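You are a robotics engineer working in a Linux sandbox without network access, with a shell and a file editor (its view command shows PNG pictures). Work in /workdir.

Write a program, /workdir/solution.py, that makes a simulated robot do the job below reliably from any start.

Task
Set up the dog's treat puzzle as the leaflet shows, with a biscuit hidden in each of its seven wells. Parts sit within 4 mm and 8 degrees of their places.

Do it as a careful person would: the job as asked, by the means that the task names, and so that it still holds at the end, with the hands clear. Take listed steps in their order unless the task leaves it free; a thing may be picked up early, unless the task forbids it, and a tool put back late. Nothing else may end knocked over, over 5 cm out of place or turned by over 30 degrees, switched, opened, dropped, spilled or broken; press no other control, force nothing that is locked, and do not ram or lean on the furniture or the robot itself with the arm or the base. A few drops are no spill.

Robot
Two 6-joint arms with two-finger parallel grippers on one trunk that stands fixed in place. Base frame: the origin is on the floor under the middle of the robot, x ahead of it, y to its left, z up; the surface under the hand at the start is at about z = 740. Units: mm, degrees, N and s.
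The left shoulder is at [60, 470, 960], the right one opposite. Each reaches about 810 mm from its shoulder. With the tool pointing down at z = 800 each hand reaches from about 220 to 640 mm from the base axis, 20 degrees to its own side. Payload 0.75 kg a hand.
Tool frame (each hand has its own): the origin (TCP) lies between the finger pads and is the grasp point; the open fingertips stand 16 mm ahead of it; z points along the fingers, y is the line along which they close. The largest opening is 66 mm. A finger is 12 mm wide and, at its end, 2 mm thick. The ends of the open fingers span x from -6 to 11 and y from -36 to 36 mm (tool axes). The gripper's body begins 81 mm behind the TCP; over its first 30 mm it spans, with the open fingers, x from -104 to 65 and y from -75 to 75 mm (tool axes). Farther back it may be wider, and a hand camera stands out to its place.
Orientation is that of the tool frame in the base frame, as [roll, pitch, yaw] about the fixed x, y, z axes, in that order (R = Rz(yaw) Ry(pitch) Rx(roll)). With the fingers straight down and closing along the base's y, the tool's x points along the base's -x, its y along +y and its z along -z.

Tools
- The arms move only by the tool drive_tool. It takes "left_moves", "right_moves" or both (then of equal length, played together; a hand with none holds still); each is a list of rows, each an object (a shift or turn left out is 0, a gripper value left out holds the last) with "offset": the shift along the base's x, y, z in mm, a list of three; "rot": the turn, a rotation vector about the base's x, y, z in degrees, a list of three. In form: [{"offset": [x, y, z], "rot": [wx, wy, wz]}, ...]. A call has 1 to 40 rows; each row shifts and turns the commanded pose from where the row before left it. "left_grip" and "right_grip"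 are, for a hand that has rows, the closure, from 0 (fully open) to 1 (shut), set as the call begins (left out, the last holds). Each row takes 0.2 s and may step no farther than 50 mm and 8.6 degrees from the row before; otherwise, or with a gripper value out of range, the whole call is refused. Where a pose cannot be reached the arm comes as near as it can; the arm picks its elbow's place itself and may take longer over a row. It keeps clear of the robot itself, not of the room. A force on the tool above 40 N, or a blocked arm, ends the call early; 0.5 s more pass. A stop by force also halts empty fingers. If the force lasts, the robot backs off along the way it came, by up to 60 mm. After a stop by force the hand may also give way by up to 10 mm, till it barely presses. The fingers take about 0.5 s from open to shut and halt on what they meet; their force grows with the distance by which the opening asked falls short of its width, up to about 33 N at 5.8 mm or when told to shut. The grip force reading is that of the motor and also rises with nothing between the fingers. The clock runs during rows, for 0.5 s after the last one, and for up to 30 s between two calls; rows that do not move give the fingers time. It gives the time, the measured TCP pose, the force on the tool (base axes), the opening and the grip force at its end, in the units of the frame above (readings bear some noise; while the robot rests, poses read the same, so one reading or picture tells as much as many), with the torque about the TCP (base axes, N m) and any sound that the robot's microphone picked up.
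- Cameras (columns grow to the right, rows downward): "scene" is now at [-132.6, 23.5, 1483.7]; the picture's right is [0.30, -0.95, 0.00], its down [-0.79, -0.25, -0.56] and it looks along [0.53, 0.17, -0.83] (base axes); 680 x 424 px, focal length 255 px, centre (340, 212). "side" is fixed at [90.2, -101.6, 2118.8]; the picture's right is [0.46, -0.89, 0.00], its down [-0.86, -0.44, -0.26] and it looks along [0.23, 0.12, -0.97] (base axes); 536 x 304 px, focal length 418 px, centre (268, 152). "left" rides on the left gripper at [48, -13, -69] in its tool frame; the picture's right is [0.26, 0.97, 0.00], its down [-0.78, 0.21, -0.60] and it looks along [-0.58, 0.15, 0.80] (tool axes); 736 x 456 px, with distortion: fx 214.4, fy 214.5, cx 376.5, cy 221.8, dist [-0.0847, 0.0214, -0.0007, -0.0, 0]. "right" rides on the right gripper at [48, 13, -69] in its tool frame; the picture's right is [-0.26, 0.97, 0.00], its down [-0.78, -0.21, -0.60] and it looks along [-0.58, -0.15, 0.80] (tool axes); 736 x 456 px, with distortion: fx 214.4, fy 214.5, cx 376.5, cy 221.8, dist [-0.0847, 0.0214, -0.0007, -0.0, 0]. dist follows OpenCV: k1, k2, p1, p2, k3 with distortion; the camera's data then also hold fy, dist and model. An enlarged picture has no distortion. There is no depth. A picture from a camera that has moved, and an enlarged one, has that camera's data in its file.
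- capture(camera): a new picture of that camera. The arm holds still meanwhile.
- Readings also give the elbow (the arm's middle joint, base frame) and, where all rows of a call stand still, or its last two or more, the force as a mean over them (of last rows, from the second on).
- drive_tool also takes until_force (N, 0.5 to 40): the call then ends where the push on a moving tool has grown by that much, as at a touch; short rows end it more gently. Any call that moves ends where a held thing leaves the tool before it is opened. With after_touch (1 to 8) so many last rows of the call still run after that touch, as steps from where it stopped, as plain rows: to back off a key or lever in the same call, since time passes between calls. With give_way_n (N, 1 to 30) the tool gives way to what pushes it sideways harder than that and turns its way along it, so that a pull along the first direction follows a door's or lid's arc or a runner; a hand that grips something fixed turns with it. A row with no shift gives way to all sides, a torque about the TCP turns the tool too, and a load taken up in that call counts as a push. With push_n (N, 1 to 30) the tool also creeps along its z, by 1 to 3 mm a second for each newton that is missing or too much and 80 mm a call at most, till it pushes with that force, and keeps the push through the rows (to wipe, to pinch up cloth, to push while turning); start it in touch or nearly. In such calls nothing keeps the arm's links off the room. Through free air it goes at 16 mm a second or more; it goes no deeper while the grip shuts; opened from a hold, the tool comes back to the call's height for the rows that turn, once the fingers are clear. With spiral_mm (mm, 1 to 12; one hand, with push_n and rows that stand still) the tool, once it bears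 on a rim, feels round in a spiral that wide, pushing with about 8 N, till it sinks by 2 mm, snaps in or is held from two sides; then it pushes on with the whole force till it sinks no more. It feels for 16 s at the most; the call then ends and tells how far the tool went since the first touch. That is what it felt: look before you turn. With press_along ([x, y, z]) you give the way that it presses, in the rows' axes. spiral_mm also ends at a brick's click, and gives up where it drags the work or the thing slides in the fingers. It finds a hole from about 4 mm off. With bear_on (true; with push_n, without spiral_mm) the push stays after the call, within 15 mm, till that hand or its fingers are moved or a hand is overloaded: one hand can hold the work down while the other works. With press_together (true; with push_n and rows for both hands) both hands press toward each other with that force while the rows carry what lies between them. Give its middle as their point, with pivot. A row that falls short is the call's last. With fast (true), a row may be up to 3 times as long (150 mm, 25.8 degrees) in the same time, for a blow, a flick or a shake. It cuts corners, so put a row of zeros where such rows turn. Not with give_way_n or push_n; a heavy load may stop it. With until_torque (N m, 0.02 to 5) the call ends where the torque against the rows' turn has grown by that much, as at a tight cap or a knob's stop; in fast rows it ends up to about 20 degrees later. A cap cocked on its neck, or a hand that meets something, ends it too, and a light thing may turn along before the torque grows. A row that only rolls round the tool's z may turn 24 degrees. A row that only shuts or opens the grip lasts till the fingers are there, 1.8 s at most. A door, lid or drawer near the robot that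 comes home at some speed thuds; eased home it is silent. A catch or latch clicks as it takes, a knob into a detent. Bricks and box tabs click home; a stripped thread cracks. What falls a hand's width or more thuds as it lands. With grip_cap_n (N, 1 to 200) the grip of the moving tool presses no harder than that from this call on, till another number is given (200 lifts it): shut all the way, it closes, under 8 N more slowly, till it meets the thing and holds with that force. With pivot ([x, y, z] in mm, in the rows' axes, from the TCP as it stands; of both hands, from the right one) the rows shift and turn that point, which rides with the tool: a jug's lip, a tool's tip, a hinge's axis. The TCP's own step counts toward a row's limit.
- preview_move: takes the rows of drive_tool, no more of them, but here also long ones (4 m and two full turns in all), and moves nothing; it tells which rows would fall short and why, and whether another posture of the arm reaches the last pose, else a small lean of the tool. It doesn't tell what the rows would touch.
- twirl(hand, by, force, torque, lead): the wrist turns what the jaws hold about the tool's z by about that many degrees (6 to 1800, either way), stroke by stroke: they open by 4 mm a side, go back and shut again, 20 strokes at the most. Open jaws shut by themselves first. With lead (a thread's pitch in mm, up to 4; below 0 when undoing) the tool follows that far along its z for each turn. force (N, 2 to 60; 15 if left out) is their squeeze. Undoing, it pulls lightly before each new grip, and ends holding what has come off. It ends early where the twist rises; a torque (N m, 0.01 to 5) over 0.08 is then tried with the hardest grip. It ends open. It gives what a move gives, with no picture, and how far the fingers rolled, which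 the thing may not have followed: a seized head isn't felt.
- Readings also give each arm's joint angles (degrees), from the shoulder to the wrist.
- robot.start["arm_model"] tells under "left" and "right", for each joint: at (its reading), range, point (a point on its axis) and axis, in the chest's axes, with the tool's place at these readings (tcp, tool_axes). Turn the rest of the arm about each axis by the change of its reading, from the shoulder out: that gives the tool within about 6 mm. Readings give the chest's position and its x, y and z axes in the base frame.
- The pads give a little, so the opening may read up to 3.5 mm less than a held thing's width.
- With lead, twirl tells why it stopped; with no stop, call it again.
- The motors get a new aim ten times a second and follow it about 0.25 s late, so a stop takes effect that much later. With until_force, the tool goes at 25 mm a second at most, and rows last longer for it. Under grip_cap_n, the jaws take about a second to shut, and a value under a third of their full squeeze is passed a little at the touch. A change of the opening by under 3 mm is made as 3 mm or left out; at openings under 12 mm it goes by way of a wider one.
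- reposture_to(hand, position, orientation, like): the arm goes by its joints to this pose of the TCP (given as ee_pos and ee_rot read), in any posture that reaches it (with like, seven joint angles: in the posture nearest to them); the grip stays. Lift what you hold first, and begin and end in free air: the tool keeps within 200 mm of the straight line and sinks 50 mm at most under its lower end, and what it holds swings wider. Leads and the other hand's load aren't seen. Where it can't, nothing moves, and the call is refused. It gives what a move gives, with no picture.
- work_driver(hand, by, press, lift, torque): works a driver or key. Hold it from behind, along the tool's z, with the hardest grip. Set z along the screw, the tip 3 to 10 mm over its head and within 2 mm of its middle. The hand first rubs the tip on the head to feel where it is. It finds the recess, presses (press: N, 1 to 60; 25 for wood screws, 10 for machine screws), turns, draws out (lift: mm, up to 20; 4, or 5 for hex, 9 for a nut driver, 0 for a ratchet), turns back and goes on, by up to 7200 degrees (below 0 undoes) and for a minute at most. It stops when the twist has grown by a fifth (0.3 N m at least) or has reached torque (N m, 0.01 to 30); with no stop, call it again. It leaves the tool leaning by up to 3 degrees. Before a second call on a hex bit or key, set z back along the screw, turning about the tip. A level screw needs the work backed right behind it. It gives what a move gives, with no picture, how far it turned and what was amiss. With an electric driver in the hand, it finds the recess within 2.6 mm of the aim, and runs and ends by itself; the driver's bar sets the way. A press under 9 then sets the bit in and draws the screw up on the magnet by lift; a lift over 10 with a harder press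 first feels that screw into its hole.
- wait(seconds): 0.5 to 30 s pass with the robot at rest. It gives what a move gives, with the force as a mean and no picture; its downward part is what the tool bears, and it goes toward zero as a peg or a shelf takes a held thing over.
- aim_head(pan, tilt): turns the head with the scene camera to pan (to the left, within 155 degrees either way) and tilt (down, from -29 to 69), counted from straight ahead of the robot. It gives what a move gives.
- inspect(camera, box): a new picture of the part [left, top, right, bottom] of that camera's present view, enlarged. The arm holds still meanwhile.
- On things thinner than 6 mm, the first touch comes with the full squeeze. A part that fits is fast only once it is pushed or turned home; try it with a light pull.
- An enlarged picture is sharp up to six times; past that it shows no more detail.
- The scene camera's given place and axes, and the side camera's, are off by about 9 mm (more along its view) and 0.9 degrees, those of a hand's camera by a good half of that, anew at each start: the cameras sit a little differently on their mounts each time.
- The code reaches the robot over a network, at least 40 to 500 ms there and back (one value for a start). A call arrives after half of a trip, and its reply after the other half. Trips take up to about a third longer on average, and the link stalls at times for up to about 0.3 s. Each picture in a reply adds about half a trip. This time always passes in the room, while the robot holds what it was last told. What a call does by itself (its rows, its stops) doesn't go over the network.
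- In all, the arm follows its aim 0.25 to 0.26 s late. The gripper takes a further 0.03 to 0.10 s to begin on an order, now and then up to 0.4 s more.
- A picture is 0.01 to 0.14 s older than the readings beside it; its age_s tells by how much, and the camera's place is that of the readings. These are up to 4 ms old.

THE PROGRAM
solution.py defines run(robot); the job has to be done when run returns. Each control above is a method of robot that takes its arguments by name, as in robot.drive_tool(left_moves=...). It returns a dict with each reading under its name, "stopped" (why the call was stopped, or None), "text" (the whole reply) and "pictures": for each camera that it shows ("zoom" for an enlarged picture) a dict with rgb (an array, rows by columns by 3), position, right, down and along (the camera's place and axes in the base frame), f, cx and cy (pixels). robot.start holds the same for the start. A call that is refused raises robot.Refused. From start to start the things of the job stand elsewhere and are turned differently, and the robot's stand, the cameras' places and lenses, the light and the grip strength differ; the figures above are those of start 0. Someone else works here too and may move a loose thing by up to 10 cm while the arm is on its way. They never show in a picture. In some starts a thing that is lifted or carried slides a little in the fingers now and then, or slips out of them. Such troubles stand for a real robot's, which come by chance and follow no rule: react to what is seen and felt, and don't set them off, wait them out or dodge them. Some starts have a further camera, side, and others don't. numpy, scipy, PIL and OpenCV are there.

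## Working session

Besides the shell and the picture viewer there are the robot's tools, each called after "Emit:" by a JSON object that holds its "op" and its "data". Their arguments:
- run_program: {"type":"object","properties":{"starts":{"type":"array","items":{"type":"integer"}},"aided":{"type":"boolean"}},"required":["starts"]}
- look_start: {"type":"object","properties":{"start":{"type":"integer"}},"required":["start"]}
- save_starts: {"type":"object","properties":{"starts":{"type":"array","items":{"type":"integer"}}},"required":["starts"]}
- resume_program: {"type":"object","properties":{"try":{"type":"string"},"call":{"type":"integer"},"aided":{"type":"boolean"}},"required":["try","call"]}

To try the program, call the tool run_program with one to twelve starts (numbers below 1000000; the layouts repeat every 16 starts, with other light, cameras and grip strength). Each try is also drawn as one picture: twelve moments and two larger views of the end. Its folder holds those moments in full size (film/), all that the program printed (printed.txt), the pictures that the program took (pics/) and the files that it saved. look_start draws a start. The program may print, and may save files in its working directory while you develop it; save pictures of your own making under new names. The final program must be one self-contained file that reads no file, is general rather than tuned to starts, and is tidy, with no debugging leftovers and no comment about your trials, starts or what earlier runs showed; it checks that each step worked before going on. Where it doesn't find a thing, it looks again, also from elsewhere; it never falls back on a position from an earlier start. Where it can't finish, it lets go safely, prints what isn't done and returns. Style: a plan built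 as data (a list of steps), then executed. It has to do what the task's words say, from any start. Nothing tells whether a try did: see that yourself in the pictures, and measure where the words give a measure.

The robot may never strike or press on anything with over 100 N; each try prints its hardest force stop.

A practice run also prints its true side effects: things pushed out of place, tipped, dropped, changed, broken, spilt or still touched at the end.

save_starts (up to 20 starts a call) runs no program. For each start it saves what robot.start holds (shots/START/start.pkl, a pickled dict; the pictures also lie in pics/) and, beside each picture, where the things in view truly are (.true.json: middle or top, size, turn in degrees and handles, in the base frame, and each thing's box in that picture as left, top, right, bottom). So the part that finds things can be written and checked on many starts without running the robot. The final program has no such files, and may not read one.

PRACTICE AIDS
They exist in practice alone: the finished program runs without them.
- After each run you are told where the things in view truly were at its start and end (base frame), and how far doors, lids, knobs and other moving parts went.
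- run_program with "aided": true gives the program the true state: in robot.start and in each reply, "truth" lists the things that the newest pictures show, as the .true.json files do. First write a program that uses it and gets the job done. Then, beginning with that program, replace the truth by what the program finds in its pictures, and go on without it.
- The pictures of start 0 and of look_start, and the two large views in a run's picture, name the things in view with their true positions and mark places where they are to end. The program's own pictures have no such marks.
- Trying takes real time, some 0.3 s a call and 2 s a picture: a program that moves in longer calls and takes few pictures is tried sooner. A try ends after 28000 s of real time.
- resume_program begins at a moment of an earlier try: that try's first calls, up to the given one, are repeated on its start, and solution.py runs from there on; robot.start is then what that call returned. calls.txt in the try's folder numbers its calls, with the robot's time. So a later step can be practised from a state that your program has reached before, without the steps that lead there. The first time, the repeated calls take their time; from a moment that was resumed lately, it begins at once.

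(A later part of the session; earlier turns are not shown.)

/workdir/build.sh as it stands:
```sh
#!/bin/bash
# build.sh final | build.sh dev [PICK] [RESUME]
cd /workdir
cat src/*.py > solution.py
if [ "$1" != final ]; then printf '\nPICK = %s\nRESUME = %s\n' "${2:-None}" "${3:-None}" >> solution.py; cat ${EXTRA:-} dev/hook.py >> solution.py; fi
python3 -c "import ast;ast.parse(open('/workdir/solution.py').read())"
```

Emit:
{"op": "run_program", "data": {"starts": [6,13], "aided": true}}

```text
start 6: the program ran to its end; ended at 519 s after 193 calls; force stops 0; side effects: none; picture: runs/034_start6/film.png
truly, at the start (base frame, mm): dog puzzle board middle [474.0, -19.0, 759.0], turned -86.0 degrees; round dog biscuit middle [329.0, -375.0, 754.0], turned 59.0 degrees; round dog biscuit middle [605.0, -497.0, 747.0], turned 166.0 degrees; round dog biscuit middle [336.0, -467.0, 747.0], turned -31.0 degrees; round dog biscuit middle [324.0, -82.0, 747.0], turned 8.0 degrees; round dog biscuit middle [402.0, -280.0, 754.0], turned 90.0 degrees; round dog biscuit middle [275.0, -392.0, 747.0], turned 76.0 degrees; round dog biscuit middle [534.0, -476.0, 747.0], turned 98.0 degrees; blue sliding cover middle [318.0, 432.0, 753.0], turned 76.0 degrees; red sliding cover middle [319.0, 73.0, 753.0], turned -9.0 degrees; yellow sliding cover middle [350.0, 174.0, 760.0], turned -67.0 degrees; bone stop block middle [542.0, 254.0, 761.0], turned 129.0 degrees; green hiding cup middle [682.0, 463.0, 762.0], turned 117.0 degrees; orange hiding cup middle [441.0, 209.0, 769.0], turned -115.0 degrees; orange hiding cup middle [332.0, -298.0, 769.0], turned -24.0 degrees; green hiding cup middle [461.0, -227.0, 769.0], turned 16.0 degrees
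truly, at the end (base frame, mm): dog puzzle board middle [474.0, -19.0, 759.0], turned -86.0 degrees; round dog biscuit middle [329.0, -375.0, 754.0], turned 59.0 degrees; round dog biscuit middle [605.0, -497.0, 747.0], turned 166.0 degrees; round dog biscuit middle [336.0, -467.0, 747.0], turned -31.0 degrees; round dog biscuit middle [324.0, -82.0, 747.0], turned 8.0 degrees; round dog biscuit middle [402.0, -280.0, 754.0], turned 90.0 degrees; round dog biscuit middle [275.0, -392.0, 747.0], turned 76.0 degrees; round dog biscuit middle [534.0, -476.0, 747.0], turned 98.0 degrees; blue sliding cover middle [318.0, 432.0, 753.0], turned 76.0 degrees; red sliding cover middle [319.0, 73.0, 753.0], turned -9.0 degrees; yellow sliding cover middle [350.0, 174.0, 760.0], turned -67.0 degrees; bone stop block middle [542.0, 254.0, 761.0], turned 129.0 degrees; green hiding cup middle [527.0, -113.0, 790.0], turned 28.0 degrees; orange hiding cup middle [517.0, 16.0, 790.0], turned 105.0 degrees; orange hiding cup middle [522.0, -48.0, 790.0], turned -70.0 degrees; green hiding cup middle [512.0, 81.0, 790.0], turned 92.0 degrees
Setback: stopped in row 10 (right hand): the held thing left the tool; the commanded pose is now the measured one

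start 13: the program ran to its end; ended at 353 s after 142 calls; force stops 0; side effects: none; picture: runs/034_start13/film.png
truly, at the start (base frame, mm): dog puzzle board middle [475.0, -13.0, 759.0], turned -83.0 degrees; round dog biscuit middle [328.0, -59.0, 747.0], turned -17.0 degrees; round dog biscuit middle [399.0, -491.0, 747.0], turned 17.0 degrees; round dog biscuit middle [302.0, -130.0, 747.0], turned -116.0 degrees; round dog biscuit middle [274.0, -264.0, 747.0], turned -23.0 degrees; round dog biscuit middle [402.0, -280.0, 754.0], turned 90.0 degrees; round dog biscuit middle [395.0, -386.0, 752.0], turned -177.0 degrees; round dog biscuit middle [441.0, -545.0, 747.0], turned 139.0 degrees; blue sliding cover middle [487.0, 180.0, 760.0], turned 25.0 degrees; red sliding cover middle [310.0, 201.0, 760.0], turned -116.0 degrees; yellow sliding cover middle [319.0, 76.0, 753.0], turned -5.0 degrees; bone stop block middle [465.0, 461.0, 754.0], turned -98.0 degrees; green hiding cup middle [557.0, 292.0, 769.0], turned -9.0 degrees; orange hiding cup middle [638.0, 392.0, 762.0], turned -68.0 degrees; orange hiding cup middle [536.0, -378.0, 769.0], turned 39.0 degrees; green hiding cup middle [552.0, -215.0, 769.0], turned 76.0 degrees
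truly, at the end (base frame, mm): dog puzzle board middle [475.0, -13.0, 759.0], turned -83.0 degrees; round dog biscuit middle [328.0, -59.0, 747.0], turned -17.0 degrees; round dog biscuit middle [399.0, -491.0, 747.0], turned 17.0 degrees; round dog biscuit middle [302.0, -130.0, 747.0], turned -116.0 degrees; round dog biscuit middle [274.0, -264.0, 747.0], turned -23.0 degrees; round dog biscuit middle [402.0, -280.0, 754.0], turned 90.0 degrees; round dog biscuit middle [395.0, -386.0, 752.0], turned -177.0 degrees; round dog biscuit middle [441.0, -545.0, 747.0], turned 139.0 degrees; blue sliding cover middle [487.0, 180.0, 760.0], turned 25.0 degrees; red sliding cover middle [310.0, 201.0, 760.0], turned -116.0 degrees; yellow sliding cover middle [319.0, 76.0, 753.0], turned -5.0 degrees; bone stop block middle [465.0, 461.0, 754.0], turned -98.0 degrees; green hiding cup middle [509.0, 87.0, 790.0], turned 135.0 degrees; orange hiding cup middle [516.0, 24.0, 790.0], turned -61.0 degrees; orange hiding cup middle [524.0, -40.0, 790.0], turned 58.0 degrees; green hiding cup middle [532.0, -103.0, 790.0], turned 84.0 degrees
```

```bash
cd /workdir && for r in 6 13; do grep -E "TOPPLE|TAKE|TOOK|FIT|SETBACK|TUMBLED" runs/034_start$r/dev.txt | cut -c1-150; echo; done; ./build.sh final && cp solution.py old/solution_v6.py && head -30 solution.py && awk '{ if (length($0) > 130) n++ } END { print n+0, "long lines" }' solution.py
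```

```text
[27] TOPPLE green 100 8.898050162418045 left 50 765.0
[27] TAKE green 0.52 at [-456.2  253.9   -0.1] lean 0.0 yaw 85.5 left tilt 50 cost 8.9 final False
[30] SETBACK the green cup is not where it was
[35] TOPPLE orange 100 10.637846401371267 left 35 797.0
[35] TAKE orange 0.92 at [-222.8   -6.     6.6] lean 4.6 yaw 85.5 left tilt 35 cost 10.6 final False
[42] TOOK ('left', 35, 240, 10.6, False)
[62]   TUMBLED green 0.69 at [-457.   224.5   21. ] lean 91.2 yaw -62.0 true [-466.3  241.1   -0.5] tilt 0
[62] TOPPLE green 178 1.8836261397845766 left 135 742.0
[62] TAKE green 0.69 at [-457.   224.5   21. ] lean 91.2 yaw -62.0 left tilt 135 cost 1.9 final False
[64] SETBACK the green cup is not where it was
[77]   TUMBLED green 0.70 at [-456.9  224.5   21.1] lean 91.4 yaw -62.3 true [-466.3  241.1   -0.5] tilt 0
[77] TAKE green 0.85 at [207.6 -24.9   5.5] lean 4.8 yaw 85.5 right tilt 0 cost 2.3 final False
[83] TOOK ('right', 0, 30, 2.3, False)
[84] SETBACK stopped in row 10 (right hand): the held thing left the tool; the commanded pose is now the measured one
[97]   TUMBLED green 0.70 at [-456.7  224.7   21.1] lean 91.5 yaw -63.7 true [-466.3  241.1   -0.5] tilt 0
[97] TAKE green 0.90 at [178.2 -32.8   6.1] lean 4.2 yaw 85.5 right tilt 0 cost 2.5 final False
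[104] TOOK ('right', 0, 20, 2.5, False)
[110] TAKE green 0.80 at [  -7.5 -132.3   -0.7] lean 0.3 yaw -34.7 left tilt 10 cost 0.2 final True
[117] TOOK ('left', 10, 300, 0.2, True)
[123] FIT green True 6
[126] TAKE orange 0.79 at [-180.9  -33.6    1.5] lean 4.0 yaw 85.5 left tilt 20 cost 1.4 final True
[135] TOOK ('left', 20, 290, 1.2, True)
[142] FIT orange True 7
[145] TAKE orange 0.79 at [ 269.7 -160.7    5.3] lean 2.5 yaw 85.5 right tilt 15 cost 1.5 final True
[153] TOOK ('right', 15, 90, 1.6, True)
[158] FIT orange True 5
[161] TAKE green 0.70 at [-456.8  224.5   21.1] lean 91.5 yaw -63.6 left tilt 105 cost 32.7 final False
[168] TOOK ('left', 15, 0, 2.6, False)
[174] TAKE green 0.80 at [  -4.1 -129.8   -0.6] lean 0.6 yaw 25.7 right tilt 10 cost 0.2 final True
[181] TOOK ('right', 10, 60, 0.2, True)
[186] FIT green True 5

[27] TOPPLE green 100 8.298250310011607 left 45 772.0
[27] TAKE green 0.75 at [-293.4  133.2    5.6] lean 8.5 yaw 82.6 left tilt 45 cost 8.3 final False
[35] TOOK ('left', 45, 240, 8.3, False)
[42] TOPPLE orange 100 8.673204927782239 left 50 765.0
[42] TAKE orange 0.59 at [-379.3  221.1   -1.7] lean 8.5 yaw 82.6 left tilt 50 cost 8.7 final False
[48] TOOK ('left', 50, 60, 8.7, False)
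[67] TOPPLE none green
[75] TAKE green 0.89 at [-265.5   -4.1    5.6] lean 4.5 yaw 82.7 left tilt 5 cost 0.2 final True
[81] TOOK ('left', 5, 330, 0.2, True)
[89] FIT green True 8
[92] TAKE orange 0.74 at [-375.6   45.    -1.2] lean 8.5 yaw 82.7 left tilt 20 cost 1.7 final True
[98] TOOK ('left', 20, 300, 1.5, True)
[105] FIT orange True 7
[108] TAKE orange 0.75 at [372.1  22.1   6.1] lean 10.0 yaw 82.7 right tilt 20 cost 1.4 final True
[116] TOOK ('right', 20, 30, 0.9, True)
[121] FIT orange True 5
[124] TAKE green 0.79 at [210.7  57.7   5.9] lean 8.7 yaw 82.7 right tilt 10 cost 0.2 final True
[130] TOOK ('right', 10, 30, 0.2, True)
[135] FIT green True 5

"""Sets up the dog's treat puzzle as its leaflet shows.

The plan is a list of steps (leaflet_plan), which a Job carries out. The head's camera finds the board and the parts,
and the hands' cameras guide each grip and each placing by fitting the things' shapes to their pictures. A step counts
as done only when a picture shows its part in place; after a setback everything is looked at anew.
"""

import itertools
from collections import Counter
from contextlib import suppress
from dataclasses import dataclass
from functools import cached_property, lru_cache

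import cv2
import numpy as np
from scipy.spatial.transform import Rotation

# ---------------------------------------------------------------- rigid motions
# Poses are 4 x 4 matrices in mm. A small motion is six numbers: a rotation
# vector (radians), then a shift, both in the axes of the thing that moves.

DEG = np.pi / 180
UP = np.array([0.0, 0.0, 1.0])
TABLE = 740.0


def pose(position=(0, 0, 0), rotation=np.eye(3)):
    T = np.zeros(np.broadcast_shapes(np.shape(position)[:-1], np.shape(rotation)[:-2]) + (4, 4))
    T[..., :3, :3], T[..., :3, 3], T[..., 3, 3] = rotation, position, 1
    return T
0 long lines
```

```bash
cd /workdir; ./build.sh final; cmp solution.py old/solution_v6.py && echo same; wc solution.py
```

```text
same
 1848 10979 90879 solution.py
```

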